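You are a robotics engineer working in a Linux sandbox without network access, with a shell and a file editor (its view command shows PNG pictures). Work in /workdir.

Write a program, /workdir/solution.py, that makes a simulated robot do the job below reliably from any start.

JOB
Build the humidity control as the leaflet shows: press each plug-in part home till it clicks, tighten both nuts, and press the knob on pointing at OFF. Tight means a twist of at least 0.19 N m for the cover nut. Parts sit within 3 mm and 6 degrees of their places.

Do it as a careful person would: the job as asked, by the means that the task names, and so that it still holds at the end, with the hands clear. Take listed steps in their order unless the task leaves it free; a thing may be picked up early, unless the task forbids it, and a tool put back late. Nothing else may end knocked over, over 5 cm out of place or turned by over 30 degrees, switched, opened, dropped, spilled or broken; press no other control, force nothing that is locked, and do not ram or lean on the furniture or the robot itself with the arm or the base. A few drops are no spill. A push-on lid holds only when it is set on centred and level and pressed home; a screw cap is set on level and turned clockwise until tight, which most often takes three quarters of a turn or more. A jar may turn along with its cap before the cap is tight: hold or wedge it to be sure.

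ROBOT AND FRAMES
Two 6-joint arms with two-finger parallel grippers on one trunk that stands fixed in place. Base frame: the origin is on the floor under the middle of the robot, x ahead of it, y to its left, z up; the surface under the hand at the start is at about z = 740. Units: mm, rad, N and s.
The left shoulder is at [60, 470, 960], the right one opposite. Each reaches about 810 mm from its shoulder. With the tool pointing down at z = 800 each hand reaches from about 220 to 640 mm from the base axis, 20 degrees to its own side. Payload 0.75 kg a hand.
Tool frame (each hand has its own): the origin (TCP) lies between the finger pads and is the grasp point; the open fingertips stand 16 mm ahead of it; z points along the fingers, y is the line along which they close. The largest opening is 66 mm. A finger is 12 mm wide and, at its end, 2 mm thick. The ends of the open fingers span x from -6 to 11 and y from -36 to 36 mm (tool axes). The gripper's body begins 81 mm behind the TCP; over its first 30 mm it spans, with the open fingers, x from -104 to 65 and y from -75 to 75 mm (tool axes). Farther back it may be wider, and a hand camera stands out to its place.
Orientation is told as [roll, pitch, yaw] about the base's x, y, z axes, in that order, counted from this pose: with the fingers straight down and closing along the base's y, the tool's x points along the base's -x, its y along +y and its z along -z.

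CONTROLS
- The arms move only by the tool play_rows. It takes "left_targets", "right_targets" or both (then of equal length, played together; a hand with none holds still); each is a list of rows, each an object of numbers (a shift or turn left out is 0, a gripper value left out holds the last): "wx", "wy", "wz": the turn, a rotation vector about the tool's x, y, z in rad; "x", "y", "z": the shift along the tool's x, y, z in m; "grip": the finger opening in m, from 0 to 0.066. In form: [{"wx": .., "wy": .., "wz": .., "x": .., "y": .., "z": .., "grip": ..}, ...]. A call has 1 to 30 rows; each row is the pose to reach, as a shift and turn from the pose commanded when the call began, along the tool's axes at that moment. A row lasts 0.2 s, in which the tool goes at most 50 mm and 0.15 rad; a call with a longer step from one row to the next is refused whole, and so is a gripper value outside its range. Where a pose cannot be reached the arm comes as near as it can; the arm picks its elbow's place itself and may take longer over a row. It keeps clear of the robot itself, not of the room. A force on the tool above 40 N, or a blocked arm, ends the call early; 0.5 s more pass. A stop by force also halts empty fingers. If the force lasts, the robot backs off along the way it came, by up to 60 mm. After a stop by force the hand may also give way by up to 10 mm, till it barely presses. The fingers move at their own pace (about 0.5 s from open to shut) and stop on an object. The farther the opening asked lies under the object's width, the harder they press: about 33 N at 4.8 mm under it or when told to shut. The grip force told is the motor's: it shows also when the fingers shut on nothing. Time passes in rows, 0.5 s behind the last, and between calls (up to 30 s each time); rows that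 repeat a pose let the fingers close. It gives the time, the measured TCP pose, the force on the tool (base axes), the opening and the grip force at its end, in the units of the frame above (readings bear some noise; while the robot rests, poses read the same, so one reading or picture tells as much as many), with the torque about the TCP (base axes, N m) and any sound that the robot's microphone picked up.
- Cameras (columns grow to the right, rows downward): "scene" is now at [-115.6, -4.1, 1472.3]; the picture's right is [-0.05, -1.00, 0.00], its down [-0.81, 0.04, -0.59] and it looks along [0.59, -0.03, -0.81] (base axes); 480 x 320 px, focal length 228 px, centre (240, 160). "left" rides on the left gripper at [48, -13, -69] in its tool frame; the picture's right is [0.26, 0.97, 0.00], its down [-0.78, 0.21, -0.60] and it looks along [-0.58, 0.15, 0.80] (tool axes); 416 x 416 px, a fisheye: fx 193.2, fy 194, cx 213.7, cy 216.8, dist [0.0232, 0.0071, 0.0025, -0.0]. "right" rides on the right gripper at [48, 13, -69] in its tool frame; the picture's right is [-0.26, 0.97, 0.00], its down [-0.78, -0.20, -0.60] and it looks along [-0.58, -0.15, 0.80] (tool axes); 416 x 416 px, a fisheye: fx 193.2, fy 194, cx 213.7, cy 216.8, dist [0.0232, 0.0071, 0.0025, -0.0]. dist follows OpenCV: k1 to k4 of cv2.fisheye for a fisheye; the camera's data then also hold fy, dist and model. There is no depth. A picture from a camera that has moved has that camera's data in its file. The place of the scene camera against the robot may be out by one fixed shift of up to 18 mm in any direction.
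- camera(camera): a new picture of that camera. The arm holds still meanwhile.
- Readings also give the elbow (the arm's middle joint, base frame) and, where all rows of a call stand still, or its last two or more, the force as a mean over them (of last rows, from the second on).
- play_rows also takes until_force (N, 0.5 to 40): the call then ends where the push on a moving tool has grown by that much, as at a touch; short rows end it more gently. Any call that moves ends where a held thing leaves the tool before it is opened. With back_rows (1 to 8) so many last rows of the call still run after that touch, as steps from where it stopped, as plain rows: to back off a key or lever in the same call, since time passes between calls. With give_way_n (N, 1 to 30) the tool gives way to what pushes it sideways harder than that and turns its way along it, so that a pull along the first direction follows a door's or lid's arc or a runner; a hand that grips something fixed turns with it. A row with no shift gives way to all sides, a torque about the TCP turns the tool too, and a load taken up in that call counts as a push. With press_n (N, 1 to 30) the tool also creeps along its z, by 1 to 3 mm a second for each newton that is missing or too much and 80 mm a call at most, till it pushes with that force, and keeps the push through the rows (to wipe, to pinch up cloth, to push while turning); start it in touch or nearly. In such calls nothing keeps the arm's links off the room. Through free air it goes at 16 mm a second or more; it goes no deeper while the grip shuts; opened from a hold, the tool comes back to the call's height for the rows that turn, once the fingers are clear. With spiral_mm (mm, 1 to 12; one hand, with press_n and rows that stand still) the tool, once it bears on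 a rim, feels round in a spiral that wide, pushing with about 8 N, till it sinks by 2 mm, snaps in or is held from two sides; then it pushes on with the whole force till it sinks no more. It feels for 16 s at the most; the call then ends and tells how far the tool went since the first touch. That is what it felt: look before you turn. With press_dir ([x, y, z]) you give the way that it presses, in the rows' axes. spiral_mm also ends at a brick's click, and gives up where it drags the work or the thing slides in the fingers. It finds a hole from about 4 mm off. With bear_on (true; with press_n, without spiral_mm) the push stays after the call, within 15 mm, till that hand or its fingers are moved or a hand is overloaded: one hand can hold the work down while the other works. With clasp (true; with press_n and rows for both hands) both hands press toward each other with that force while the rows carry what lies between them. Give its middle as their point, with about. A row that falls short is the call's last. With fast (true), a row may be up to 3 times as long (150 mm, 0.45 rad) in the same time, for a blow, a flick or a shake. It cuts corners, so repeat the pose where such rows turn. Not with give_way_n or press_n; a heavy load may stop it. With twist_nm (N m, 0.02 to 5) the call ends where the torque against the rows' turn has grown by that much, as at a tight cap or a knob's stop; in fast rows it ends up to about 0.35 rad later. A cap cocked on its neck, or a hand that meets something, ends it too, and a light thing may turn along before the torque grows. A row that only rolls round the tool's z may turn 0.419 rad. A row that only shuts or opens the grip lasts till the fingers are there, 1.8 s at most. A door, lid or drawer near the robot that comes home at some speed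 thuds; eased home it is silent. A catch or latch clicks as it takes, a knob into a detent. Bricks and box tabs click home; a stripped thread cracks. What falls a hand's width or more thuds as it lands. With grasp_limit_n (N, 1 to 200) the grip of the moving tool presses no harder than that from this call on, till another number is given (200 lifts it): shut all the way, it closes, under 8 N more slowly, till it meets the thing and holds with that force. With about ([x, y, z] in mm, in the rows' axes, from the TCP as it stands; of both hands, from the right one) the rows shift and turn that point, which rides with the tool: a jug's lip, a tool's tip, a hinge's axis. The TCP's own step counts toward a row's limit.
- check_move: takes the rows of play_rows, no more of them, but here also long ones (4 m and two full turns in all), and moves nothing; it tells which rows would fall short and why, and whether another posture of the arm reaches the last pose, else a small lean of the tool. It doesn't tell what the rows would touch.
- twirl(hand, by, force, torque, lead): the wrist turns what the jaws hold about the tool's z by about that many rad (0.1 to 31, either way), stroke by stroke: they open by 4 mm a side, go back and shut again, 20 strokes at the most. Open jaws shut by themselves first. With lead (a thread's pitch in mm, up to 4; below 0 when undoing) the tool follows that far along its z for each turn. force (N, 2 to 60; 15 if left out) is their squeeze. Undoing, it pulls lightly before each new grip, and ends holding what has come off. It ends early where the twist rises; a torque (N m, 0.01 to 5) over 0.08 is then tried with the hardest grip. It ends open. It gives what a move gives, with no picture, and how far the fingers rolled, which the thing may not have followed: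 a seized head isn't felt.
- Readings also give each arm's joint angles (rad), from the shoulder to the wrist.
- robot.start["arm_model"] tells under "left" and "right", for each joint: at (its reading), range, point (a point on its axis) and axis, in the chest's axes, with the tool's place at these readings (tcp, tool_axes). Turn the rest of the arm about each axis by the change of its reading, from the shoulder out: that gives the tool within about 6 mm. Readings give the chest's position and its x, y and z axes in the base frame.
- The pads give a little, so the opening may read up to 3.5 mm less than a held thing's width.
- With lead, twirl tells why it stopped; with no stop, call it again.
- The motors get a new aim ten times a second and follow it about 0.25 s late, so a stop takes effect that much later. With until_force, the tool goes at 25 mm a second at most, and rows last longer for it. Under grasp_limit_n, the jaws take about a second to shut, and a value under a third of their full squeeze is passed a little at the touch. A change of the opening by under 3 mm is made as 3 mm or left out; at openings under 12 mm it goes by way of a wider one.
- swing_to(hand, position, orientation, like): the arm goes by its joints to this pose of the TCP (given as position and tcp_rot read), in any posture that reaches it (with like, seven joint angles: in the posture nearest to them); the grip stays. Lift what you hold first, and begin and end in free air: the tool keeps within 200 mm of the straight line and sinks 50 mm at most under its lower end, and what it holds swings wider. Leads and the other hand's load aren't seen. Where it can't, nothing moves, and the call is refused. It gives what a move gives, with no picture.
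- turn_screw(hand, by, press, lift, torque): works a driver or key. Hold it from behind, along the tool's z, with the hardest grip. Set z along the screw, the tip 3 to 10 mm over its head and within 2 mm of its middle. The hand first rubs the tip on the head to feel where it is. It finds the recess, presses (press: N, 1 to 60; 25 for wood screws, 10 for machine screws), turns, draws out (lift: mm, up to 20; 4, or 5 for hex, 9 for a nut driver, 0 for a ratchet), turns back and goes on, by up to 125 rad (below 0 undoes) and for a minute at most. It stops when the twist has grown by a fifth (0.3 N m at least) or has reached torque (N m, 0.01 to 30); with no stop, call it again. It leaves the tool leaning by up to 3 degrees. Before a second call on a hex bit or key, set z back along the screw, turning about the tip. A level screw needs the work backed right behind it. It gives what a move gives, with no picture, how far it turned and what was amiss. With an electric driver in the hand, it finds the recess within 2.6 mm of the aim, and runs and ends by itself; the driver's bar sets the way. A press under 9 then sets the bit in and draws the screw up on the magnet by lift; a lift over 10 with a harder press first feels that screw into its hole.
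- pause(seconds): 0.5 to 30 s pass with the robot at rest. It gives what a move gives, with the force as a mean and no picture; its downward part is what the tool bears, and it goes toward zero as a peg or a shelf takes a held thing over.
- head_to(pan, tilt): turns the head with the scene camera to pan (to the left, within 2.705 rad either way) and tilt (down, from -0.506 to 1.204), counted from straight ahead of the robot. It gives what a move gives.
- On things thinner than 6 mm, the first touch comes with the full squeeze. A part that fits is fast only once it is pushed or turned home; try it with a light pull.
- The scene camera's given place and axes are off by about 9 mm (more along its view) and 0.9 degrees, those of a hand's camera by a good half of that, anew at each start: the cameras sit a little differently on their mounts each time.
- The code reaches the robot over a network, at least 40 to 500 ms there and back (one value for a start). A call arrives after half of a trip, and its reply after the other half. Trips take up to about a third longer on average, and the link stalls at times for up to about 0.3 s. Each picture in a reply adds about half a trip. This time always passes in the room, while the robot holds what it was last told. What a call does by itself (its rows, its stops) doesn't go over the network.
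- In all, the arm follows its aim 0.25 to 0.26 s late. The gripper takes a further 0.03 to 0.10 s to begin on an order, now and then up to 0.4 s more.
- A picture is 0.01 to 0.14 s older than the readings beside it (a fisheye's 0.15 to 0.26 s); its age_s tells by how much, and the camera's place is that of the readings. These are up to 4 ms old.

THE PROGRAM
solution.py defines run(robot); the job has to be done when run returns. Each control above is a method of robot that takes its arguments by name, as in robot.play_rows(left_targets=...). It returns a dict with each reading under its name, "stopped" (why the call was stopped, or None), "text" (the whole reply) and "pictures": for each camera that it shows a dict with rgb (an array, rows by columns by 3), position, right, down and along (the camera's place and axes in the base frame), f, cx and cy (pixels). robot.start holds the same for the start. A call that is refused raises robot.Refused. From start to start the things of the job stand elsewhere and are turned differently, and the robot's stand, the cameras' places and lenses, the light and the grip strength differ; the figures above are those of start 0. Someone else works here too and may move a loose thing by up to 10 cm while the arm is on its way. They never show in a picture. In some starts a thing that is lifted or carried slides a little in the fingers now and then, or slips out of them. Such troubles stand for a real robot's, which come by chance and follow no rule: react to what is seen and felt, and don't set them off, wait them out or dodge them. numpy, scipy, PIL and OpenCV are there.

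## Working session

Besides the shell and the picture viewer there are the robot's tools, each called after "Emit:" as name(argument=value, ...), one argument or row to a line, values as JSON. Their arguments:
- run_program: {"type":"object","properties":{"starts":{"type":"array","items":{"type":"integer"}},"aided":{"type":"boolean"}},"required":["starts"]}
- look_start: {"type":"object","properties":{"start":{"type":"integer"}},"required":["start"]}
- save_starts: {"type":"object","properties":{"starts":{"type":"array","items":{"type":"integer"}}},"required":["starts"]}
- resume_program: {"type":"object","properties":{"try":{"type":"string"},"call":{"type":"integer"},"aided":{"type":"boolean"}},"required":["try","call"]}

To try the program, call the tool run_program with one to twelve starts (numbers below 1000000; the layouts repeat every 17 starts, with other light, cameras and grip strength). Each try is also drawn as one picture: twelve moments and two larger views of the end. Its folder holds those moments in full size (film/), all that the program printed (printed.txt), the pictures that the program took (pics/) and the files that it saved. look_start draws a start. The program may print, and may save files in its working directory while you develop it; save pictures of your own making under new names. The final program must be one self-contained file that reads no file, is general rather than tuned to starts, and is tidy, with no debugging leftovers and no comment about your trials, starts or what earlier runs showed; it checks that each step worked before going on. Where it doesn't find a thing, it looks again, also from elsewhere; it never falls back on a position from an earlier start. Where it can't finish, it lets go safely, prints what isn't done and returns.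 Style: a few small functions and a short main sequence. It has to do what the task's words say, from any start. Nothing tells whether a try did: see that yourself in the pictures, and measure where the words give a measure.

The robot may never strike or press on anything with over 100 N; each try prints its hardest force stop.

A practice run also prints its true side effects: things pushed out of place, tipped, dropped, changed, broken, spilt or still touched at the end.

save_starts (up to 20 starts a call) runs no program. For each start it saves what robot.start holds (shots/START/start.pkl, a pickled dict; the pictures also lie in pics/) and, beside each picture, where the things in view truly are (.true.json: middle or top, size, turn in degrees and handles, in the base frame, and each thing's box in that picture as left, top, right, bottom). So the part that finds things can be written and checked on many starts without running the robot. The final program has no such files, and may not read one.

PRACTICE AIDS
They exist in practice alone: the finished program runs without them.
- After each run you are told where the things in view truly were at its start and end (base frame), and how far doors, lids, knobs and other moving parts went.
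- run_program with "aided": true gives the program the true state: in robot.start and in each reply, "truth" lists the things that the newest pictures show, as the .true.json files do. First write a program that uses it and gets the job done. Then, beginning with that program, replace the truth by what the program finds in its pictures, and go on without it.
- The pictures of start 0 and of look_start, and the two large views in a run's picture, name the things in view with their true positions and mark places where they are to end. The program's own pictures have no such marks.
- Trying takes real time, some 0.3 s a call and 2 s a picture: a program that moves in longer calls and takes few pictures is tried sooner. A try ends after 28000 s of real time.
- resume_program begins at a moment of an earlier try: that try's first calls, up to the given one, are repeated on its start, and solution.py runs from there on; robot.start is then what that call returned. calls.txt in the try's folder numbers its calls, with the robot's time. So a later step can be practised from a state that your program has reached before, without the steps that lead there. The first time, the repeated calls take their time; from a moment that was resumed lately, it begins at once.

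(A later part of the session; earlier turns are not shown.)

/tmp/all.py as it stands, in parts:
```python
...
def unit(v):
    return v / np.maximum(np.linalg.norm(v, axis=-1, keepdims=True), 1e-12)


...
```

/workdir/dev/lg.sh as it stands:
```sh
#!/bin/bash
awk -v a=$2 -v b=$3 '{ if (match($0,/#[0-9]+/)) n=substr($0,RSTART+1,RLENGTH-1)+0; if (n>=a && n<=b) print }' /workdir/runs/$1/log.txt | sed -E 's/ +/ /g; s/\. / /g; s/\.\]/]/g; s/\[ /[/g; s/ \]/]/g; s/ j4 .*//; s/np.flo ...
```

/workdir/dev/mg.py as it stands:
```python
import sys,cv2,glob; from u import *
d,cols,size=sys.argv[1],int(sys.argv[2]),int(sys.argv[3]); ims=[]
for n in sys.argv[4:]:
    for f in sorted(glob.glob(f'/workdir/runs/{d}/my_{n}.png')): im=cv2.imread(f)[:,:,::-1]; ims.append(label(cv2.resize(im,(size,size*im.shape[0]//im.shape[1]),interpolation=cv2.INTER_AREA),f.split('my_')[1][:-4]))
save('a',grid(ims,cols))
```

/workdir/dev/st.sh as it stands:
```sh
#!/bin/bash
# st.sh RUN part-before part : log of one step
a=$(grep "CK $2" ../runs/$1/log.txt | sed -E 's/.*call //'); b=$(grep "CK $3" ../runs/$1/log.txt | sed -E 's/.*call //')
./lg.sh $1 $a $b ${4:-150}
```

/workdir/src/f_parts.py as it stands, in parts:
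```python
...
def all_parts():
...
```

```bash
cd /workdir/dev; export OMP_NUM_THREADS=1 OPENBLAS_NUM_THREADS=1; ./st.sh 038_start102 circuit_board red_fuse | grep -v settled | grep -v "push 0" | awk 'NR>61' | grep -vE "push (1[0-9]|2[0-9]) " | cut -c1-125; python mg.py 038_start102 4 380 0126h 0245h 0217h 0143h
```

```text
 #259 hold [0.77 0.79] True [0.2 -0.1 0.2 0.1 1.6 -0.9] drift [0.2 1.1 -0.9]
 #264 push 3 [-2 2 5] went [-0.8 -0.9 -2.9 -0.3 0.5 -0.2] at [42 29.7 20]
 #265 push 3 [-2 3 6] went [0.1 -0.1 -0.2 0.2 0 -0.1] at [42.1 29.7 19.8]
 #266 push 9 [-1 0 14] went [0.1 -0.1 -0.1 -0 0 -0.1] at [42.2 29.6 19.7]
 #275 hold [0.79 0.81] True [-0.4 -0 -0.3 0.1 -0.3 0.2] drift [-0.4 0.7 -0.7]
 #280 push 3 [-1 0 5] went [-0.2 -0.2 -2.3 0 0.3 -0.3] at [43.8 29.9 20.2]
 #281 push 3 [-1 0 5] went [0.1 -0.2 -0.1 0.1 -0.1 -0.1] at [43.9 29.8 20.1]
 #282 push 9 [-2 1 14] went [0.3 -0.2 -0.2 -0 0.1 -0.2] at [44.2 29.6 19.9]
 #290 hold [0.76 0.82] True [-0.3 -0.1 -0.7 0 1 -0.9] drift [-0 0.2 -0.7]
 #295 push 3 [-1 2 5] went [-0.5 0.2 -2.2 0.2 0.4 -0.2] at [41.1 28.9 20.1]
 #296 push 3 [-1 2 5] went [-0 0 -0 -0 0 0] at [41.1 28.9 20.1]
 #297 push 9 [-1 2 13] went [0.1 -0.1 -0.2 -0.1 0 0.1] at [41.2 28.8 20]
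 #306 hold [0.77 0.81] True [-0.2 0.1 -0.1 0 0 0.4] drift [-0.1 0.7 -0.4]
 #310 push 3 [1 -1 3] went [0.1 0 -2.8 -0.4 0.2 0] at [43.2 30.9 20.1]
 #311 push 3 [-1 1 6] went [-0 -0 -0 -0.1 -0 0] at [43.2 30.9 20.1]
 #312 push 9 [-0 -1 13] went [0.2 -0.1 -0.1 -0 0.1 -0] at [43.3 30.8 20]
 #321 hold [0.73 0.81] True [-0.4 0 -0.3 -0 0.8 0.2] drift [-0.4 0.5 -0.7]
 #325 push 3 [-1 -0 6] went [-0.4 -1.3 -3.3 -0.1 0.3 -0.5] at [42.9 27.7 19.8]
 #326 push 3 [-2 1 7] went [-0 -0 0 -0 0 -0] at [42.9 27.7 19.9]
 #327 push 9 [-1 2 14] went [0.3 -0.1 -0.2 -0 0 -0.1] at [43.1 27.6 19.7]
 #336 hold [0.76 0.82] True [-0.2 0.2 -0.1 -0.1 -0.3 0.5] drift [0.1 0.8 -0.2]
 #340 push 3 [0 0 4] went [-0.7 -1.4 -1.9 -0.2 0.2 -0.2] at [41.1 28.9 20.4]
 #341 push 3 [0 -1 5] went [-0 -0 0 0 -0 -0] at [41.1 28.9 20.4]
 #342 push 9 [-1 1 13] went [0.3 -0.2 -0.2 0.4 0 -0.4] at [41.4 28.7 20.2]
red fuse: the red fuse did not go in
 #352 hold [0.73 0.8] True [-0.3 -0.1 0.2 0.4 -0.2 -0.1] drift [-1 0.7 -0.3]
#352 PLAN red fuse left held tilts 58.0 31.0 pinch [-1 -1 11] [0 1 0] cam up 0.5 o 30 sl 0.6 [-51 285 4]
 #356 hold [0.74 0.83] True [1 -0.1 -1.8 0.6 2 0.9] drift [-1 0.4 1.2]
 #358 hold [0.64 0.78] True [1.1 0.3 -1.8 -1.2 5.8 0.3] drift [-0.9 0.3 0.7]
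 #363 grip [30.8] 30.7 moved [-0.1 -0 0.2]
 #367 confirm red fuse ((0.84), (0.71)) True [0.9 0.6 0.3 -0 -0.1 1.7]
#367 PLAN red fuse left [-42 295 5] tilts 45.0 45.0 pinch [-2 0 14] [-0 -1 -0] cam up 0.7 o 31 sl 0.39 True
 #372 confirm red fuse ((0.79), (0.59)) True [-0.4 0.2 -0.1 -0.2 -0 -0.2]
 #379 grip [0] 20.8 moved [0.4 0.4 0.2]
 #382 hold [0.87 0.89] True [0.1 0.8 -0.1 -0.9 0.1 -0.3] drift [-1 0.6 0.5]
#382 PLAN red fuse left held tilts 45.0 45.0 pinch [-3 1 14] [0 -1 -0] cam up 0.7 o 30 sl 0.38 True
 #386 hold [0.9 0.91] True [0.2 -0.5 -0.9 0.6 -0.5 0.1] drift [-0.6 0.9 0.1]
 #393 hold [0.9 0.9] True [0.2 -0 0.4 -0.2 1 0.2] drift [-0.8 0.7 -0.1]
 #398 push 3 [-4 6 7] went [-0 0.1 -2.6 -0 0.3 0.2] at [43.3 30.2 21.3]
 #399 push 3 [-4 5 7] went [0.2 -0.2 0 -0 -0 0] at [43.5 29.9 21.3]
 #400 push 9 [-0 -1 11] went [0.6 0.4 -1.6 -0.2 0.1 -0.1] at [44.1 30.3 19.7]
 #402 {'heard': 'snap'} [-0.86, 1.96, 27.86]
 #404 grip [26.8] 26.8 moved [-0.5 0.1 -0.3]
TIME 619 CK red_fuse call 407
red fuse: done
#407 PLAN purple fuse left [-95 145 12] tilts 10.0 10.0 pinch [-0 0 14] [1 0 -0] cam up 0.2 o 18 sl 0.3 True
```

View /workdir/v/a.png

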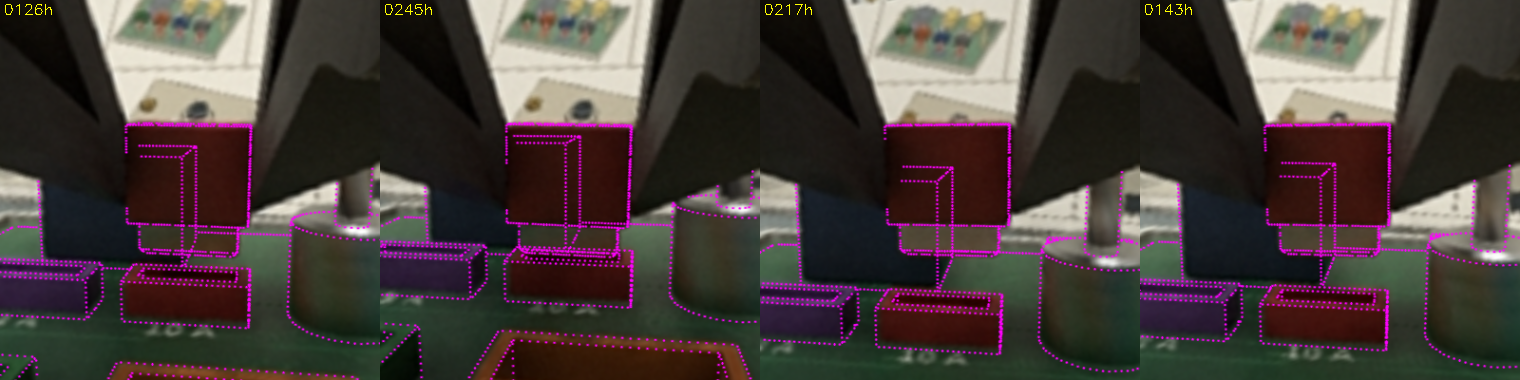

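```bash
cd /workdir/dev; export OMP_NUM_THREADS=1 OPENBLAS_NUM_THREADS=1; cat > t62.py <<'EOF'
from n import *
import re
pcb,pl,cover,nuts,knob=all_parts(); P={p.name:p for p in pl+nuts+[knob]}
num=lambda s:np.array([float(x) for x in s.split()])
def attempts(pat):
    A=[]
    for f in sorted(glob.glob(f'/workdir/runs/{pat}/log.txt')):
        name=None; cur=None; k=0; snap=False
        for l in open(f):
            m=re.match(r'#\d+ PLAN (.*) (left|right) held tilts \S+ (\S+) .*cam up (\S+)',l)
            if m: name,arm,tl,cam=m.groups(); k=0; cur=None
            if ' hold ' in l or 'grip' in l: cur=None
            if "'snap'" in l: snap=True
            m=re.search(r'#(\d+) push (-?\d+) \[(.*?)\] went \[(.*?)\] at \[(.*?)\]',l)
            if m and name in P:
                if cur is None: cur=dict(run=f.split('/')[3],name=name,arm=arm,tilt=float(tl),cam=float(cam),k=k,p=[],ok=False,n=int(m[1])); k+=1; A.append(cur)
                if m[2]!='0': cur['p'].append((int(m[2]),num(m[3]),num(m[5])-P[name].seat[:3,3])); cur['ok']|=snap
                snap=False
    return [a for a in A if a['p']]
if __name__=='__main__':
    A=attempts(sys.argv[1]); A=[a for a in A if 'nut' not in a['name']]
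    kind=lambda a:a['name'].split()[-1]
    for kd in('fuse','sensor','relay','plug','knob'):
        B=[a for a in A if kind(a)==kd]; first=[a for a in B if a['k']==0]
        print(kd,'first ok',sum(a['ok'] for a in first),'/',len(first),'all',sum(a['ok'] for a in B),'/',len(B),'click F',sorted(int(a['p'][-1][1][2]) for a in B if a['ok']))
    for lo,hi in((-2,-.75),(-.75,0),(0,2)):
        B=[a for a in A if lo<a['cam']<=hi and a['k']<2]; print('cam',lo,hi,sum(a['ok'] for a in B if a['k']==0),'/',sum(a['k']==0 for a in B),'second',sum(a['ok'] for a in B if a['k']==1),'/',sum(a['k']==1 for a in B))
    for ok in(True,False):
        B=[a for a in A if a['ok']==ok and kind(a)!='knob' and len(a['p'])>2]
        z=np.array([[a['p'][1][2][2],a['p'][2][2][2],a['p'][min(3,len(a['p'])-1)][2][2]] for a in B]); print(ok,len(B)); print(np.percentile(z,[0,5,25,50,75,95,100],axis=0).T)
        e=np.array([np.hypot(*a['p'][1][2][:2]) for a in B]); print(' xy',np.percentile(e,[0,5,25,50,75,95,100]))
    for a in A:
        if not a['ok'] and a['k']==0: print(a['run'],a['n'],a['name'],a['arm'][0],a['tilt'],a['cam'],a['p'][min(1,len(a['p'])-1)][2].round(1),a['p'][-1][2].round(1),a['p'][-1][1][2])
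EOF
python t62.py '038*'
```

```text
Traceback (most recent call last):
  File "/workdir/dev/t62.py", line 21, in <module>
    A=attempts(sys.argv[1]); A=[a for a in A if 'nut' not in a['name']]
               ^^^
NameError: name 'sys' is not defined. Did you forget to import 'sys'?
```

```bash
cd /workdir/dev; export OMP_NUM_THREADS=1 OPENBLAS_NUM_THREADS=1; sed -i 's/^import re$/import re,sys/' t62.py; python t62.py '038*'
```

```text
fuse first ok 21 / 28 all 24 / 51 click F [16, 16, 17, 17, 17, 17, 17, 17, 18, 18, 18, 19, 19, 19, 20, 20, 20, 21, 22, 23, 24, 28, 28, 34]
sensor first ok 7 / 14 all 12 / 31 click F [18, 20, 20, 20, 21, 22, 25, 27, 27, 27, 28, 29]
relay first ok 18 / 26 all 23 / 50 click F [18, 19, 19, 22, 23, 24, 25, 25, 26, 26, 26, 26, 27, 27, 27, 27, 27, 27, 28, 28, 28, 29, 30]
plug first ok 31 / 53 all 48 / 106 click F [15, 15, 16, 16, 16, 16, 16, 16, 16, 16, 16, 16, 17, 17, 17, 18, 18, 18, 18, 18, 18, 18, 19, 19, 19, 19, 19, 20, 20, 20, 21, 21, 21, 21, 22, 22, 23, 24, 25, 25, 25, 25, 25, 27, 28, 28, 32, 34]
knob first ok 9 / 11 all 11 / 13 click F [18, 18, 19, 20, 22, 26, 27, 28, 28, 28, 29]
cam -2 -0.75 37 / 52 second 5 / 15
cam -0.75 0 13 / 18 second 2 / 5
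cam 0 2 36 / 62 second 8 / 23
True 107
[[-0.8   1.16  4.05  5.1   5.6   6.17  7.4 ]
 [-1.    0.7   2.85  3.9   4.75  5.74  7.3 ]
 [-4.8  -1.71 -0.3   0.6   2.9   5.34  7.2 ]]
 xy [0.1  0.21 0.5  0.81 1.3  1.93 2.64]
False 114
[[ 1.    3.46  4.5   5.25  5.8   9.   32.7 ]
 [ 1.    3.36  4.4   5.2   5.68  6.3  32.7 ]
 [ 0.9   3.2   4.2   5.1   5.5   6.1  32.8 ]]
 xy [0.14 0.41 0.92 1.4  2.17 3.27 4.48]
038_start102 131 red fuse l 54.0 -0.8 [-0.4 -1.4  5.6] [ 1.2 -2.1  4.9] 38.0
038_start102 248 red fuse l 56.0 -0.8 [-0.2  0.3  4.7] [ 1.1 -1.   3.7] 37.0
038_start102 1207 knob l 20.0 0.3 [ 0.2 -3.1 12.2] [-1.1 -3.5  5.9] 30.0
038_start103 320 first relay r 45.0 0.7 [0.6 0.5 5.7] [1.3 0.1 4.6] 35.0
038_start103 506 blue plug r 56.0 -0.8 [ 0.6 -0.8  6. ] [ 1.3 -0.5  5.6] 35.0
038_start103 974 knob r 20.0 0.3 [ 0.1 -0.2 10. ] [-0.2 -0.4  6.5] 29.0
038_start104 349 first relay r 40.0 0.6 [-0.6 -0.8  4.8] [-0.1 -2.3  5.1] 36.0
038_start105 203 purple fuse l 33.0 0.5 [-0.4  1.5  1. ] [-1.7  3.2  1. ] 20.0
038_start105 633 orange plug l 60.0 -0.9 [-2.  -2.8  5.7] [-0.8 -2.9  5.9] 35.0
038_start107 509 orange plug r 40.0 -0.6 [ 2.5 -0.9  6.5] [ 2.4 -0.6  6.3] 33.0
038_start107 555 blue plug r 55.0 -0.8 [0.3 1.6 5.8] [1.6 1.3 4.8] 34.0
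038_start107 614 grey plug r 20.0 0.3 [ 1.4 -1.3  3.1] [ 1.4 -1.9  2.4] 34.0
038_start108 238 sensor r 55.0 0.8 [-0.9  0.7  4.8] [0.1 0.2 3.3] 36.0
038_start108 285 sensor r 34.0 0.6 [0.1 0.1 6. ] [ 0.4 -0.4  5. ] 34.0
038_start108 438 second relay r 35.0 0.6 [-0.1  1.2  6.1] [-0.3 -1.   5.1] 38.0
038_start108 539 green plug l 45.0 -0.7 [ 0.4 -2.9  5.7] [ 1.7 -3.7  5. ] 35.0
038_start108 596 orange plug r 45.0 -0.7 [0.2 1.8 8.9] [-0.4  1.4  5.1] 30.0
038_start108 702 orange plug l 16.0 0.3 [ 0.  -1.7  5.7] [ 0.3 -1.8  5.2] 35.0
038_start109 355 second relay r 55.0 -0.8 [-0.8  0.7  4.1] [0.5 0.3 3.7] 37.0
038_start109 445 green plug l 55.0 -0.8 [-0.3 -1.9  5.8] [ 1.3 -1.7  4.2] 35.0
038_start109 584 orange plug l 61.0 -0.9 [-2.1 -2.6  6.8] [-1.  -2.9  6.6] 35.0
038_start109 652 blue plug r 51.0 0.8 [-2.1  1.8  4.9] [-1.3  1.4  4.7] 34.0
038_start111 231 sensor l 54.0 -0.8 [-0.2  0.8  6.1] [0.1 1.2 5.7] 34.0
038_start111 465 orange plug r 45.0 0.7 [-0.1  0.3  3.7] [-11.    0.1 -12.1] 29.0
038_start111 642 grey plug l 54.0 -0.8 [-1.1  0.1  5.3] [ 0.1 -0.4  4.8] 36.0
038_start111 759 grey plug l 55.0 -0.8 [0.8 0.  5.6] [ 1.1 -0.1  5.5] 36.0
038_start111 905 grey plug l 46.0 0.7 [-1.9 -0.8  5.4] [-1.5 -0.6  5.1] 37.0
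038_start113 171 red fuse l 48.0 -0.7 [-0.2 -0.3  5.5] [-0.1  0.6  6.2] 36.0
038_start113 336 sensor r 45.0 0.7 [-0.6  1.1  5.8] [-0.6  0.7  4.7] 35.0
038_start113 558 second relay r 36.0 0.6 [-0.3  1.1  5. ] [-0.6  1.2  3.9] 35.0
038_start113 742 blue plug r 51.0 0.8 [0.4 0.3 4.6] [0.6 0.6 4.4] 35.0
038_start115 136 red fuse l 53.0 -0.8 [-1.1 -1.4  6.2] [ 0.1 -2.7  3.6] 34.0
038_start115 231 sensor l 40.0 0.6 [-0.7 -1.3  5.1] [-0.9 -1.3  3.5] 34.0
038_start115 343 second relay l 46.0 -0.7 [ 3.5 -0.5 17.9] [ 3.5 -0.5 17.9] 8.0
038_start115 542 green plug l 46.0 0.7 [-0.5 -1.   4.9] [-0.2 -1.6  2.4] 34.0
038_start115 649 blue plug r 46.0 0.7 [-1.9  0.8  4. ] [-1.5  1.   2.3] 34.0
038_start115 729 grey plug r 55.0 0.8 [-0.4  2.3  4.1] [0.8 4.1 3. ] 37.0
038_start12 178 purple fuse l 11.0 0.2 [0.2 1.4 3.6] [0.7 1.2 2.6] 36.0
038_start12 264 first relay l 50.0 0.8 [1.7 1.8 4.7] [2.9 1.  3.4] 36.0
038_start12 492 grey plug r 56.0 0.8 [0.9 0.2 6.6] [1.6 0.7 4.8] 36.0
038_start14 130 red fuse l 56.0 -0.8 [-1.  -2.6  5.6] [ 0.5 -3.2  4.5] 35.0
038_start14 365 sensor l 66.0 -0.9 [-0.7 -1.3  5.1] [ 0.3 -1.5  5.5] 35.0
038_start14 511 sensor l 50.0 -0.8 [-1.4 -0.8  4.8] [-0.6 -1.   5.1] 35.0
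038_start14 650 second relay r 34.0 0.6 [-0.1 -0.5  4.2] [-0.3 -0.3  2.8] 37.0
038_start14 897 grey plug r 16.0 0.3 [0.5 0.3 2.8] [ 0.9 -2.4 -1. ] 34.0
038_start14 947 grey plug r 6.0 0.1 [ 3.  -1.8  5. ] [ 3.6 -1.6  4.4] 31.0
```

```bash
cd /workdir/dev; export OMP_NUM_THREADS=1 OPENBLAS_NUM_THREADS=1; cat > t63.py <<'EOF'
from t62 import *
rows=[]
for f in sorted(glob.glob(f'/workdir/runs/{sys.argv[1]}/log.txt')):
    name=None; last=None; stop=False
    for l in open(f):
        m=re.match(r'#\d+ PLAN (.*) (left|right) held tilts \S+ (\S+) .*cam up (\S+)',l)
        if m: name,arm,tl,cam=m.groups(); stop=False
        if 'passed its limit' in l: stop=True
        m=re.search(r'settled in (\d+) \[(.*)\]',l)
        if m: last=num(m[2]); ns=int(m[1])
        m=re.search(r'#(\d+) push 3 \[(.*?)\] went \[(.*?)\] at \[(.*?)\]',l)
        if m and name in P and last is not None and not stop:
            sg=1 if arm=='left' else -1; r=unit(np.array([470,-470.*sg])); t=np.array([-r[1],r[0]])*-sg; w=num(m[3])
            rows.append((int(f.split('start')[1].split('/')[0]),sg,last[:2]@r,last[:2]@t,last[2],w[:2]@r,w[:2]@t,w[2],ns,float(tl))); last=None
R=np.array(rows); print(len(R)); np.set_printoptions(precision=2)
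for sg in(1,-1):
    S=R[R[:,1]==sg]; print(sg,'settle r,t,z; went r,t,z mean',S[:,2:8].mean(0),'sd',S[:,2:8].std(0),'sum sd',(S[:,2:4]+S[:,5:7]).std(0),(S[:,2:4]+S[:,5:7]).mean(0),'corr',[round(np.corrcoef(S[:,2+i],S[:,5+i])[0,1],2) for i in(0,1)])
for st in np.unique(R[:,0]):
    print(int(st),end=' ')
    for sg in(1,-1):
        S=R[(R[:,1]==sg)&(R[:,0]==st)]; print(len(S),'settle',S[:,2:4].mean(0),S[:,2:4].std(0),'went',S[:,5:7].mean(0),S[:,5:7].std(0),end=' | ')
    print()
EOF
python t63.py '038*'
```

```text
294
1 settle r,t,z; went r,t,z mean [-0.08  0.2  -0.41  0.15  0.27 -2.31] sd [0.77 1.81 2.06 0.77 0.88 1.67] sum sd [0.83 1.97] [0.07 0.48] corr [np.float64(-0.42), np.float64(-0.06)]
-1 settle r,t,z; went r,t,z mean [-0.13 -0.17 -0.74 -0.29 -0.06 -3.2 ] sd [0.69 1.05 1.6  0.93 0.89 2.33] sum sd [0.83 1.04] [-0.43 -0.23] corr [np.float64(-0.5), np.float64(-0.43)]
12 10 settle [-0.3  0.3] [0.61 0.62] went [ 0.02 -0.37] [0.82 1.12] | 7 settle [ 0.23 -0.62] [0.52 0.65] went [-0.54 -0.13] [0.64 0.62] | 
14 22 settle [-0.24 -0.08] [0.55 0.67] went [0.5  0.83] [0.69 0.76] | 15 settle [-0.03  0.06] [0.66 1.01] went [-0.26 -0.58] [0.96 0.92] | 
102 15 settle [-0.11  0.09] [0.38 0.44] went [0.11 0.46] [0.9  0.49] | 15 settle [-0.11 -0.31] [0.47 0.81] went [-0.14 -0.1 ] [0.73 0.58] | 
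103 1 settle [0.14 0.42] [0. 0.] went [-0.35  0.07] [0. 0.] | 15 settle [ 0.06 -0.53] [0.6  0.92] went [-0.57  0.05] [1.06 0.85] | 
104 1 settle [-0.57 -0.28] [0. 0.] went [ 1.06 -0.21] [0. 0.] | 26 settle [-0.29  0.2 ] [0.45 0.86] went [-0.46 -0.26] [0.7  0.76] | 
105 6 settle [-0.24 -0.24] [0.39 0.27] went [0.16 0.4 ] [0.22 1.23] | 8 settle [ 0.05 -0.37] [0.58 0.49] went [-0.58 -0.32] [1.1  0.49] | 
107 3 settle [-0.33  0.42] [0.29 0.31] went [-0.02 -0.26] [0.27 0.12] | 14 settle [-0.35 -0.15] [0.44 0.8 ] went [ 0.3  -0.18] [0.79 0.36] | 
108 8 settle [-0.13  0.29] [0.52 0.51] went [0.55 0.37] [0.76 0.52] | 16 settle [ 0.21 -0.01] [0.87 0.63] went [-0.22  0.33] [1.23 0.64] | 
109 17 settle [-0.12  0.09] [0.54 0.63] went [-0.1  0.1] [0.54 0.53] | 8 settle [-0.32  0.42] [0.37 0.95] went [-0.05  0.49] [0.65 1.36] | 
111 25 settle [-0.17 -0.05] [0.6  0.64] went [-0.03  0.53] [0.78 0.64] | 6 settle [-0.09 -0.61] [0.68 1.68] went [-0.55  0.04] [1.1 1.1] | 
113 5 settle [-0.06  0.  ] [0.57 0.67] went [-0.17 -0.06] [1.01 0.48] | 25 settle [-0.4  -0.44] [0.89 1.55] went [-0.35 -0.08] [0.75 1.13] | 
115 17 settle [0.63 1.25] [1.46 4.63] went [ 0.2 -0.3] [0.71 1.14] | 9 settle [-0.06 -0.09] [0.9  0.78] went [-0.12  0.56] [1.06 0.75] | 
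```

```bash
cd /workdir/dev; export OMP_NUM_THREADS=1 OPENBLAS_NUM_THREADS=1; cat > t64.py <<'EOF'
from t62 import *
A=[a for a in attempts('038*') if 'nut' not in a['name'] and 'knob' not in a['name']]
for stage in (2,3):
  for ok in(True,False):
    B=[a for a in A if a['ok']==ok and len(a['p'])>stage+1]
    s=np.array([a['p'][1][2][2]-a['p'][stage][2][2] for a in B]); z=np.array([a['p'][stage][2][2] for a in B]); F=np.array([a['p'][stage][1][2] for a in B])
    print('stage',stage,ok,len(B),'F',np.percentile(F,[10,50,90]),'sink',np.percentile(s,[5,10,25,50,75,90]),'z',np.percentile(z,[10,25,50,75,90]))
    if ok and stage==3: print([(round(a,1),round(b,1),int(c)) for a,b,c in zip(s.tolist(),z.tolist(),F)])
EOF
python t64.py; ./lg.sh 038_start111 455 490 130 | grep -v "push 0"
```

```text
stage 2 True 107 F [11. 13. 15.] sink [0.1  0.1  0.35 1.   1.6  1.9 ] z [1.18 2.85 3.9  4.75 5.4 ]
stage 2 False 114 F [12. 14. 16.] sink [-0.1 -0.1  0.   0.1  0.2  0.3] z [3.6  4.4  5.2  5.68 6.  ]
stage 3 True 50 F [18.  20.  21.1] sink [0.1  0.19 0.3  1.35 2.48 3.  ] z [0.87 1.73 3.   4.22 5.4 ]
[(3.9, 1.8, 19), (0.9, 2.0, 19), (3.0, 2.3, 19), (1.1, 3.8, 22), (0.5, 1.2, 21), (3.0, 2.7, 19), (0.2, 5.8, 19), (0.8, 2.9, 21), (2.4, 1.6, 18), (3.8, 1.6, 23), (0.2, 5.4, 20), (1.6, 4.3, 21), (2.4, 3.7, 19), (1.6, 3.7, 19), (0.1, 3.9, 18), (2.1, 3.7, 19), (2.1, 3.0, 18), (0.3, 4.8, 20), (0.1, 5.4, 20), (0.1, 0.9, 19), (0.5, 0.3, 20), (2.3, 3.0, 18), (2.8, 2.8, 18), (0.1, 4.8, 20), (0.1, 4.4, 20), (0.8, 3.1, 20), (0.4, 3.0, 17), (0.3, 5.7, 22), (0.2, 1.4, 19), (2.5, 3.1, 20), (2.7, 3.2, 20), (0.2, 4.7, 20), (2.1, 3.0, 18), (0.6, 1.0, 21), (2.8, 2.0, 20), (2.1, 2.9, 18), (1.0, 4.0, 23), (0.3, 0.4, 20), (2.2, 4.4, 18), (0.2, 7.2, 20), (0.2, 5.4, 20), (2.7, 1.8, 19), (2.2, 2.3, 18), (3.3, 0.6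, 20), (0.4, -1.2, 20), (0.3, 5.2, 21), (3.0, 0.6, 21), (3.0, 1.7, 19), (2.4, 2.9, 19), (2.8, 1.3, 22)]
stage 3 False 113 F [19. 20. 22.] sink [-0.24 -0.1   0.    0.2   0.4   0.7 ] z [3.52 4.2  5.1  5.5  5.8 ]
 #455 settled in 3 [0.4 0.1 -3.4 0 0.1 0.3]
 #456 settled in 1 [0.4 0.5 -1.3 0.1 0.1 0.3]
 #459 settled in 3 [-1.4 -0.5 -2.3 -0.1 0.1 0]
 #460 hold [0.81 0.82] True [-0 0.1 -0.2 -0.4 -0.3 0.1] drift [0 0.5 -0.3]
 #464 settled in 4 [0.4 -2.4 -4 -1 -0 0.1]
 #465 push 3 [-4 -8 6] went [-0.4 2.6 -0.4 1.1 0.2 -0] at [1.9 20.3 19.3]
 #466 push 3 [-4 -8 7] went [0 0 0 0 0 0] at [1.9 20.3 19.3]
 #467 push 9 [-1 -2 13] went [0.1 0.1 -0.2 0.2 -0.1 -0.1] at [2 20.5 19.2]
 #468 push 16 [-1 -1 20] went [-0.1 0.1 -0.3 0 -0.3 -0] at [2.1 20.5 19]
 #469 push 23 [-2 -5 27] went [-0 0.1 -0.2 0 -0.1 -0] at [2.1 20.6 18.8]
 #470 push 31 [-3 -2 29] went [-10.6 -0 -15.1 -1.2 0.9 0.6] at [-9 20.1 3.5]
 #474 settled in 1 [0.3 -0.6 -0.9 -0.1 0.1 0.2]
 #475 hold [0.49 0.73] True [8 -0.4 -3.1 0.4 15.2 0.5] drift [-0.6 -0 -0.6]
orange plug: the orange plug slid in the fingers
 #479 hold [0.72 0.66] True [-0.1 -0.2 0.6 0.5 0.5 -0.3] drift [-0.4 -0.1 -0.4]
#479 PLAN orange plug right held tilts 46.0 30.0 pinch [0 -0 14] [0 -1 0] cam up 0.5 o 36 sl 0.31 [-65 20 0]
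 #483 hold [0.77 0.73] True [0.9 -0 -1.8 -0.4 -0.6 0.4] drift [-0.2 -0 -0.2]
 #485 settled in 2 [0.3 -0 -0.8 0 -0.2 0.2]
 #486 hold [0.73 0.76] True [-0 -0.3 -0.1 0.5 -0.2 0.4] drift [-0 -0.2 -0.3]
 #487 settled in 1 [-0.2 0.1 -0.3 0.2 0 -0]
 #487 settled in 0 [-0.2 0.1 -0.3 0.2 0 -0]
 #489 grip [36.9] 36.7 moved [0.2 0.3 0.3]
```

```bash
cd /workdir/dev; export OMP_NUM_THREADS=1 OPENBLAS_NUM_THREADS=1; ./lg.sh 038_start103 974 1000 120 | grep -v "settled"; echo; ./st.sh 038_start105 red_fuse purple_fuse 120 | grep -v settled | tail -22
```

```text
 #974 push 3 [-1 -1 7] went [-0.1 0.4 -2.7 0.2 -0.1 0.1] at [45 -0.3 82]
 #975 push 3 [-2 -1 8] went [0.1 0.1 -0 0 -0 0] at [45.1 -0.2 82]
 #976 push 9 [-1 -1 12] went [-0.1 -0 -0.2 -0.2 -0.2 0.2] at [45.1 -0.3 81.8]
 #977 push 17 [3 3 23] went [0 0 -0.1 -0.1 -0.1 0.1] at [45.1 -0.3 81.7]
 #978 push 23 [7 7 28] went [0.3 0.3 -0.8 -0 -0.3 0.2] at [45.5 0.1 81]
 #979 push 30 [-2 -1 29] went [-0.7 -0.4 -2.5 -0.5 0 0.5] at [44.8 -0.4 78.5]
 #980 push 0 [-0 0 0] went [0.6 0.9 0.6 0 -0.1 0] at [45.4 0.5 79.1]
 #981 push 0 [-7 -7 -1] went [0.5 0.9 2.8 0.1 -0.1 -0] at [46 1.4 81.8]
 #986 hold [0.52 0.77] True [1.3 -0.1 -3.2 -0.4 -3.1 1.5] drift [-0.8 0 -1.5]
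 #991 push 3 [-5 -5 0] went [-2.9 -1 -9.2 -0.8 0.4 0.1] at [43.5 -2.7 73.9]
 #992 push 3 [-5 -4 4] went [0 0.2 -1.2 -0.1 0.1 -0] at [43.6 -2.6 72.7]
 #993 push 9 [1 2 12] went [0.2 0.1 -0.3 -0 -0.1 -0] at [43.8 -2.5 72.5]
 #994 push 17 [-3 -3 19] went [-0.2 -0.2 -0.4 -0.1 0.1 -0] at [43.6 -2.7 72]
 #995 {'heard': 'snap'} [5.34, 5.97, 27.66]
 #995 push 25 [5 6 28] went [0.4 0.2 -1.4 -0.2 -0.1 0.2] at [44.1 -2.5 70.6]
 #996 push 0 [5 4 3] went [0 0.1 0.3 0 0.1 -0.1] at [44.1 -2.4 70.9]
 #997 grip [36.8] 36.7 moved [-0.8 0.4 -2.5]
TIME 1542 CK knob call 1000
knob: done

 #227 push 0 [2 -3 2] went [0.1 -1.1 -0.2 -0.1 0 -0.1] at [47.1 57.8 48.3]
purple fuse: the purple fuse did not click
 #230 grip [6] 6.0 moved [-0.2 -0.3 0]
#244 FOUND 3 views [('purple fuse', [42.0, 58.0, 30.0])]
#244 PLAN purple fuse left [42 58 30] tilts 37.0 50.0 pinch [-0 -0 14] [1 0 -0] cam up -0.8 o 18 sl 0.11 True
 #248 confirm purple fuse ((0.7), (0.43)) True [0.2 -0 -0 1.2 0 -0.9]
 #256 grip [0] 8.0 moved [0.6 0.5 0.4]
 #259 hold [0.64 0.64] True [-0.4 0 -0.8 -0.9 2 0.2] drift [0.2 -0.2 -0.3]
#259 PLAN purple fuse left held tilts 35.0 52.0 pinch [0 1 13] [1 -0 -0] cam up -0.8 o 17 sl 0.1 True
 #263 hold [0.75 0.75] True [-0.2 0.2 0.4 0.3 0 0.3] drift [0.3 -1 -0.3]
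 #272 hold [0.64 0.64] True [0.1 0 -0.4 0.1 -0.2 0.4] drift [0.2 -0.9 -0.3]
 #276 push 3 [-5 3 6] went [0.4 0 -0.7 0.1 0.1 -0.1] at [43.7 60.2 21.8]
 #277 push 3 [-0 -0 6] went [-0.1 0 -0.1 0 0 0] at [43.6 60.2 21.7]
 #278 push 9 [4 -1 13] went [-0.2 -0.3 -1.1 0.2 -0.1 0.1] at [43.5 60 20.5]
 #279 push 16 [3 -1 19] went [-0.1 -0.2 -1.3 0 -0.2 -0.1] at [43.4 59.9 19.3]
 #280 {'heard': 'snap'} [2.84, -1.6, 28.43]
 #280 push 25 [3 -2 28] went [-0.1 0.4 -3.1 0.2 -0.4 -0.2] at [43.5 60.4 16.1]
 #281 push 0 [-4 2 1] went [0.6 -0.5 -0.4 0 -0 0] at [44.1 59.9 15.7]
 #282 grip [13.8] 13.8 moved [-0.1 0.1 0.1]
TIME 502 CK purple_fuse call 285
purple fuse: done
#285 PLAN sensor left [13 130 7] tilts 10.0 10.0 pinch [0 0 22] [-0 -1 -0] cam up 0.2 o 35 sl 0.14 [-110 1 7]
```

```bash
cd /workdir/dev; ./st.sh 038_start113 left_nut right_nut 135 | grep -vE "settled|push 0|stroke from|grip \[(37|0)\] (2[345]|3[67])" | head -90
```

```text
#1059 PLAN right nut right [-42 -336 7] tilts 20.0 20.0 pinch [0 -0 8] [0.7 -0.7 0] cam up 0.3 o 34 sl 0.31 True
 #1063 confirm right nut ((0.54), (0.51)) True [0.3 -0.2 -0 -0.2 0.1 -0.9]
 #1074 hold [0.53 0.51] True [-0.8 -0 0.1 0.2 -0.5 -0] drift [-0.7 -0 0.1]
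#1074 PLAN right nut right held tilts 20.0 20.0 pinch [0 0 7] [0.7 -0.7 0] cam up 0.3 o 33 sl 0.31 True
 #1078 hold [0.58 0.59] True [-0.3 -0.2 0.4 0.2 -0.6 0.1] drift [-0.6 0.4 1.4]
 #1085 hold [0.56 0.59] True [0 0.1 -0.3 0.1 -0.7 -0] drift [-1.1 0.3 0.3]
 #1090 push 3 [-1 -1 1] went [-2 -2.2 -6.6 -0.3 0.3 0.1] at [42.8 -87.2 65.8]
 #1091 push 3 [2 1 2] went [-0.1 0.5 -2.5 0.2 -0.2 -0.1] at [42.8 -86.7 63.4]
 #1092 push 4 [2 2 9] went [0.1 -0 -0.2 -0 -0.1 0] at [42.9 -86.7 63.2]
 #1094 grip [32.8] 32.9 moved [-0.3 0.3 -0.1]
 #1100 confirm right nut ((0.64), (0.32)) True [0 2.4 4.6 -0.7 -0.2 1.1]
 #1113 grip [0] 22.8 moved [-2 -0.5 -0.3]
 #1117 grip [0] 22.8 moved [-0 -0.6 -0.5]
 #1124 grip [0] 0.0 moved [0.6 -0.5 0.9]
right nut: the fingers missed the nut
 #1126 grip [6] 6.1 moved [-0.4 -0.8 -5.2]
 #1131 confirm right nut ((0.22), (0.2)) False [0 0 0 0 0 0]
right nut: the right nut is not where it was
 #1133 grip [43] 43.0 moved [4.2 1.1 18.1]
#1143 FOUND 3 views [('right nut', [45.0, -86.0, 70.0])]
#1143 PLAN right nut right [45 -86 70] tilts 24.0 30.0 pinch [0 -0 8] [-0.7 -0.7 -0] cam up 0.5 o 34 sl 0.41 True
 #1146 confirm right nut ((0.74), (0.63)) True [0.2 -0.5 0.3 -1.1 -1.4 1]
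 #1156 hold [0.64 0.69] True [-0.6 0.7 -0.3 -0.5 1.6 -0.2] drift [0.6 1 -1]
#1156 PLAN right nut right held tilts 22.0 28.0 pinch [1 -0 8] [-0.7 -0.7 -0] cam up 0.5 o 31 sl 0.39 True
 #1160 hold [0.71 0.73] True [-0.2 -0.5 1.8 -0 -0.3 0.1] drift [0 0 0.1]
 #1161 row 4 : the arm was blocked {} None
right nut: the right arm was stopped: stopped in row 4 : the arm was blocked; the commanded pose is now the measured one
 #1165 hold [0.67 0.72] True [0.2 -0.1 0.2 0.5 1 0.3] drift [0 0.5 -0.1]
#1165 PLAN right nut right held tilts 25.0 28.0 pinch [0 0 10] [-0.7 -0.7 0] cam up 0.5 o 31 sl 0.4 True
 #1167 row 12 : the held thing left the tool {} None
right nut: the right arm was stopped: stopped in row 12 : the held thing left the tool; the commanded pose is now the measured one
 #1169 grip [6] 6.0 moved [0.1 -0 0.2]
#1180 FOUND 2 views [('right nut', [42.0, -98.0, 75.0])]
#1180 PLAN right nut right [42 -98 75] tilts 18.0 20.0 pinch [-0 -0 8] [0.3 1 -0] cam up -0.3 o 34 sl 0.31 True
 #1183 confirm right nut ((0.7), (0.56)) False [1.1 0.1 -0.8 1.5 -0.7 0.4]
 #1192 hold [0.67 0.65] False [-1.3 -0.4 0.2 0.6 2.1 -0.4] drift [-0 0 0]
#1192 PLAN right nut right held tilts 17.0 22.0 pinch [-1 1 7] [0.3 1 0] cam up -0.4 o 32 sl 0.34 True
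 #1196 hold [0.53 0.56] False [0.5 -0 -0.1 0.4 -1.9 0.1] drift [-0 -0 0]
 #1206 hold [0.6 0.64] False [0.1 0.2 0.7 -1 -0.4 0.4] drift [-0 -0 0]
 #1211 push 3 [-2 -1 3] went [0.2 0.3 -1.3 0.1 -0.2 0] at [43.9 -85.8 68.6]
 #1212 push 3 [0 -0 5] went [0.5 -0 -0.4 0 -0.1 -0.1] at [44.4 -85.8 68.2]
 #1213 push 4 [-5 -4 7] went [0.6 -0.2 -0.2 0 -0 -0] at [45.1 -86 68.1]
 #1219 hold [0.56 0.66] True [-1.7 -0.4 2.9 -0.3 -4.1 -0.1] drift [-0.8 1 0.2]
 #1224 push 3 [-1 -1 7] went [-0.6 -0.5 -1.8 -0.1 0.2 -0.2] at [46.5 -88.1 68.9]
 #1225 push 3 [-1 -1 8] went [1.9 -0.5 -0.6 0.2 -0 -0.3] at [48.4 -88.5 68.3]
 #1231 hold [0.62 0.62] True [0.3 0 -0.5 0.3 -1.4 -0.1] drift [-1.2 1.3 0.8]
 #1236 push 3 [0 -0 8] went [0.4 -1.1 -4.4 -0.2 0.3 -0.2] at [46.7 -87.4 70.4]
 #1237 push 3 [6 4 10] went [1.9 -1 -0.7 0.3 -0.3 -0.3] at [48.7 -88.3 69.7]
 #1243 hold [0.55 0.59] True [-0.4 0.3 0.4 -0.7 -2.6 0.1] drift [1.3 2.6 -0.5]
 #1248 push 3 [1 -0 6] went [1 -2 -4.9 -0.1 0.3 -0.2] at [44.7 -88.1 69.2]
 #1249 push 3 [5 4 11] went [1 -0.4 -0.4 0.2 -0.2 -0.2] at [45.8 -88.5 68.8]
 #1250 push 4 [-6 -5 7] went [0.3 -0 0 0 -0.1 -0] at [46.2 -88.5 68.8]
 #1256 hold [0.59 0.62] False [0.3 -0.4 0.7 1.8 4 -0.5] drift [0 0 0]
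 #1261 push 3 [-6 -5 3] went [-0.1 0.3 0.4 0.3 -0.2 -0] at [46.5 -89.3 70]
 #1262 push 3 [3 2 9] went [1 -0.4 -0.8 0.2 -0.1 -0.2] at [47.5 -89.7 69.2]
 #1268 hold [0.55 0.57] True [0.2 0.1 0.4 -1.4 -1.1 0.4] drift [0.1 -0.8 -1]
 #1273 push 3 [4 3 9] went [0.4 -1.2 -2.6 0 0.1 -0.2] at [46.5 -89.3 68.4]
 #1274 push 3 [-3 -2 6] went [0.9 -0.4 -0.2 0.1 -0.1 -0.1] at [47.4 -89.7 68.2]
 #1280 hold [0.6 0.6] True [0.4 -0.1 0.1 0.8 0.4 -0.2] drift [1.1 0.5 -0.3]
 #1285 push 3 [-7 -6 5] went [-0.4 -0 -0.1 0 0 0.4] at [43.8 -87.8 69.3]
 #1286 push 3 [-1 -1 8] went [0.5 -0.1 -0.1 0 -0 -0] at [44.3 -87.9 69.1]
 #1287 push 4 [-2 -2 7] went [0 0 -0.1 -0 0 -0] at [44.3 -87.9 69]
right nut: the right nut did not go in
 #1293 hold [0.56 0.6] False [-0.4 0.2 0.4 0.2 0.9 0.1] drift [0 -0 0]
#1293 PLAN right nut right held tilts 12.0 16.0 pinch [-2 1 12] [0.3 1 0] cam up -0.3 o 31 sl 0.22 True
 #1297 hold [0.23 0.54] False [0.7 -0.9 3.6 1 2.2 -0.4] drift [-0 -0 0]
 #1307 hold [0.65 0.65] False [0.3 0.4 0.5 0.2 -0.8 -0.3] drift [0 -0 0]
 #1312 push 3 [-8 -5 2] went [1.3 -1.2 -3.3 -0.3 -0.2 -0.4] at [43.7 -86.1 67.5]
 #1313 push 3 [-7 -5 6] went [0 0 -0.1 -0.1 0.1 0] at [43.6 -86.1 67.5]
 #1314 push 4 [-8 -6 7] went [0.2 0 -0 -0.1 0.2 -0] at [43.7 -86.1 67.4]
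 #1320 hold [0.58 0.58] False [0.8 -0 -0 0 1.9 0.1] drift [0 -0 0]
 #1325 push 3 [-9 -7 -1] went [-0.1 0.2 -0.1 -0.1 -0 -0] at [44.9 -89.4 67.7]
 #1326 push 3 [2 1 8] went [0.1 -0 -0.1 0 -0.1 -0] at [45 -89.4 67.6]
 #1327 push 4 [-4 -2 8] went [-0.1 0 0 0 -0 -0] at [45 -89.4 67.6]
 #1333 hold [0.6 0.62] True [-0.2 0.1 0.6 -0.2 0.1 0.2] drift [1.8 0.3 -0.4]
 #1338 push 3 [6 3 5] went [-0.1 -0.1 -0.5 0 -0.1 0] at [46 -89.8 66.9]
 #1339 push 3 [2 1 8] went [0.1 0 0.1 -0.1 -0.1 0] at [46.1 -89.7 67]
 #1342 row 3 : the held thing left the tool {} None
right nut: the right arm was stopped: stopped in row 3 : the held thing left the tool; the commanded pose is now the measured one
 #1343 stopped : the held thing left the tool {} None
 #1344 grip [6] 6.0 moved [-0.1 -0.1 -0.5]
#1356 FOUND 3 views [('right nut', [45.0, -91.0, 77.0])]
#1356 PLAN right nut right [45 -91 77] tilts 17.0 20.0 pinch [-0 -0 8] [-0 1 -0] cam up -0.3 o 34 sl 0.31 True
 #1359 confirm right nut ((0.62), (0.57)) True [-0.2 0.2 -1.1 -0.5 1.8 -0.5]
 #1370 hold [0.53 0.66] False [-3.7 -0.3 3.1 -0.3 0.3 0] drift [0 0 0]
#1370 PLAN right nut right held tilts 13.0 20.0 pinch [-4 0 9] [0 1 -0] cam up -0.3 o 31 sl 0.33 True
 #1374 hold [0.69 0.69] True [0.2 -0.2 0.7 1 1.6 -0.3] drift [-0.1 0.5 1.1]
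 #1375 row 5 : the force on the tool passed its limit at 40 N (the readings are from after the stop) {} None
right nut: the right arm was stopped: stopped in row 5 : the force on the tool passed its limit at 40 N (the readings are from after th
 #1379 hold [0.67 0.69] False [0 0 0.4 0.6 1 -0.2] drift [-0 -0 0]
```

```bash
cd /workdir/dev; export OMP_NUM_THREADS=1 OPENBLAS_NUM_THREADS=1; ./lg.sh 038_start113 1094 1146 135; ./lg.sh 038_start113 1379 1478 135 | grep -vE "settled|push 0|grip \[(37|0)\] (2[345]|3[67])" | head -40;  python mg.py 038_start113 5 300 1085h 1100c 1131c 1146c 1156h 1160h 1183c 1192h 1297h 1370h
```

```text
 #1094 grip [32.8] 32.9 moved [-0.3 0.3 -0.1]
 #1100 confirm right nut ((0.64), (0.32)) True [0 2.4 4.6 -0.7 -0.2 1.1]
 #1105 settled in 3 [2.2 0.4 5.4 0.2 -1 -0.1]
 #1106 grip [0] 23.8 moved [-2.9 1.4 -2.8]
 #1108 grip [37] 36.8 moved [0.9 1.1 1.1]
 #1108 stroke from [1.1 0.2 6.4] 8 False
 #1112 settled in 3 [1.6 -0.1 -2.6 0.1 -0.6 -0.3]
 #1113 grip [0] 22.8 moved [-2 -0.5 -0.3]
 #1115 grip [37] 37.0 moved [1.2 -0.3 1.8]
 #1115 stroke from [0.5 -0.3 -1.6] 8 False
 #1116 settled in 0 [-0.9 -0.8 0.7 0 -0.1 -0]
 #1117 grip [0] 22.8 moved [-0 -0.6 -0.5]
 #1119 grip [37] 37.4 moved [0.8 0.2 3.9]
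 #1119 stroke from [-2 -1 1.7] 8 False
 #1123 settled in 3 [2.3 0.2 14.4 0.5 -0.9 -0]
 #1124 grip [0] 0.0 moved [0.6 -0.5 0.9]
right nut: the fingers missed the nut
 #1126 grip [6] 6.1 moved [-0.4 -0.8 -5.2]
 #1131 confirm right nut ((0.22), (0.2)) False [0 0 0 0 0 0]
right nut: the right nut is not where it was
 #1133 grip [43] 43.0 moved [4.2 1.1 18.1]
#1143 FOUND 3 views [('right nut', [45.0, -86.0, 70.0])]
#1143 PLAN right nut right [45 -86 70] tilts 24.0 30.0 pinch [0 -0 8] [-0.7 -0.7 -0] cam up 0.5 o 34 sl 0.41 True
 #1146 confirm right nut ((0.74), (0.63)) True [0.2 -0.5 0.3 -1.1 -1.4 1]
 #1379 hold [0.67 0.69] False [0 0 0.4 0.6 1 -0.2] drift [-0 -0 0]
#1379 PLAN right nut right held tilts 17.0 23.0 pinch [-5 0 10] [-0 1 0] cam up -0.4 o 31 sl 0.35 True
 #1383 hold [0.57 0.57] False [1.3 -0.4 0.1 -0.5 -0.6 0.4] drift [-0 -0 0]
 #1393 hold [0.57 0.63] False [0.4 0.6 0.7 -1.5 -0.3 0.5] drift [0 0 0]
 #1398 push 3 [-0 0 4] went [0.7 -2.3 -5.3 -0.2 0.3 -0.3] at [43.9 -87.3 63.9]
 #1399 push 3 [-2 -1 9] went [0.2 0 -0.1 0 0 0.1] at [44.1 -87.2 63.8]
 #1400 push 4 [-6 -5 7] went [-0 -0 0.2 -0.1 0 0] at [44.1 -87.3 64]
 #1402 grip [31.1] 31.0 moved [-0.4 -0.2 0.1]
 #1408 confirm right nut ((0.66), (0.35)) True [-0.5 3.1 2.1 -0.6 0 -1.1]
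 #1411 grip [0] 22.2 moved [-0.6 0.7 0]
 #1413 stroke from [0.3 0.7 1.9] 8 False
 #1418 grip [0] 22.6 moved [0.1 -0.5 0.2]
 #1420 stroke from [0 0 -0.6] 8 False
 #1422 grip [0] 22.3 moved [-2.1 0.9 -1.4]
 #1424 stroke from [1.5 0.3 3.7] 8 False
 #1426 grip [0] 22.9 moved [-1.1 0.2 -0.4]
 #1428 stroke from [1 0.9 1.8] 8 False
 #1430 grip [0] 22.5 moved [-1.3 1.5 1.3]
 #1432 stroke from [0.5 1.4 2.8] 8 False
 #1434 grip [0] 22.9 moved [0.4 -0.6 -1.4]
 #1436 stroke from [-1 -0.2 2] 8 False
 #1440 stroke from [2.1 0.2 2.2] 8 False
 #1444 stroke from [-0.1 0.9 2.1] 8 False
 #1446 grip [0] 22.3 moved [-2 1.2 0.4]
 #1448 stroke from [1.5 -0 1.7] 8 False
 #1450 grip [0] 22.9 moved [-0.7 -0.8 -1.4]
 #1452 stroke from [0.1 -0.2 2.5] 8 False
 #1454 grip [0] 22.9 moved [-0.6 0.1 -0.1]
 #1456 stroke from [0.4 1.6 0.9] 8 False
 #1458 grip [0] 22.9 moved [-0.8 -0.2 -0.8]
 #1460 stroke from [0.2 -0.7 3] 8 False
 #1462 grip [0] 22.9 moved [-0.5 0.4 0]
 #1464 stroke from [0.3 0.1 1.8] 8 False
 #1466 grip [0] 22.6 moved [-1.5 0.7 -0.4]
 #1467 row 7 : the torque grew by the amount asked {} None
 #1469 stroke from [1.1 1 1.5] 8 True
 #1472 row 3 : the torque grew by the amount asked {} None
 #1474 stroke from [-0.3 0.4 1.4] 8 True
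 #1475 grip [40.5] 40.5 moved [0.1 0.4 2.4]
TIME 2242 CK right_nut call 1478
```

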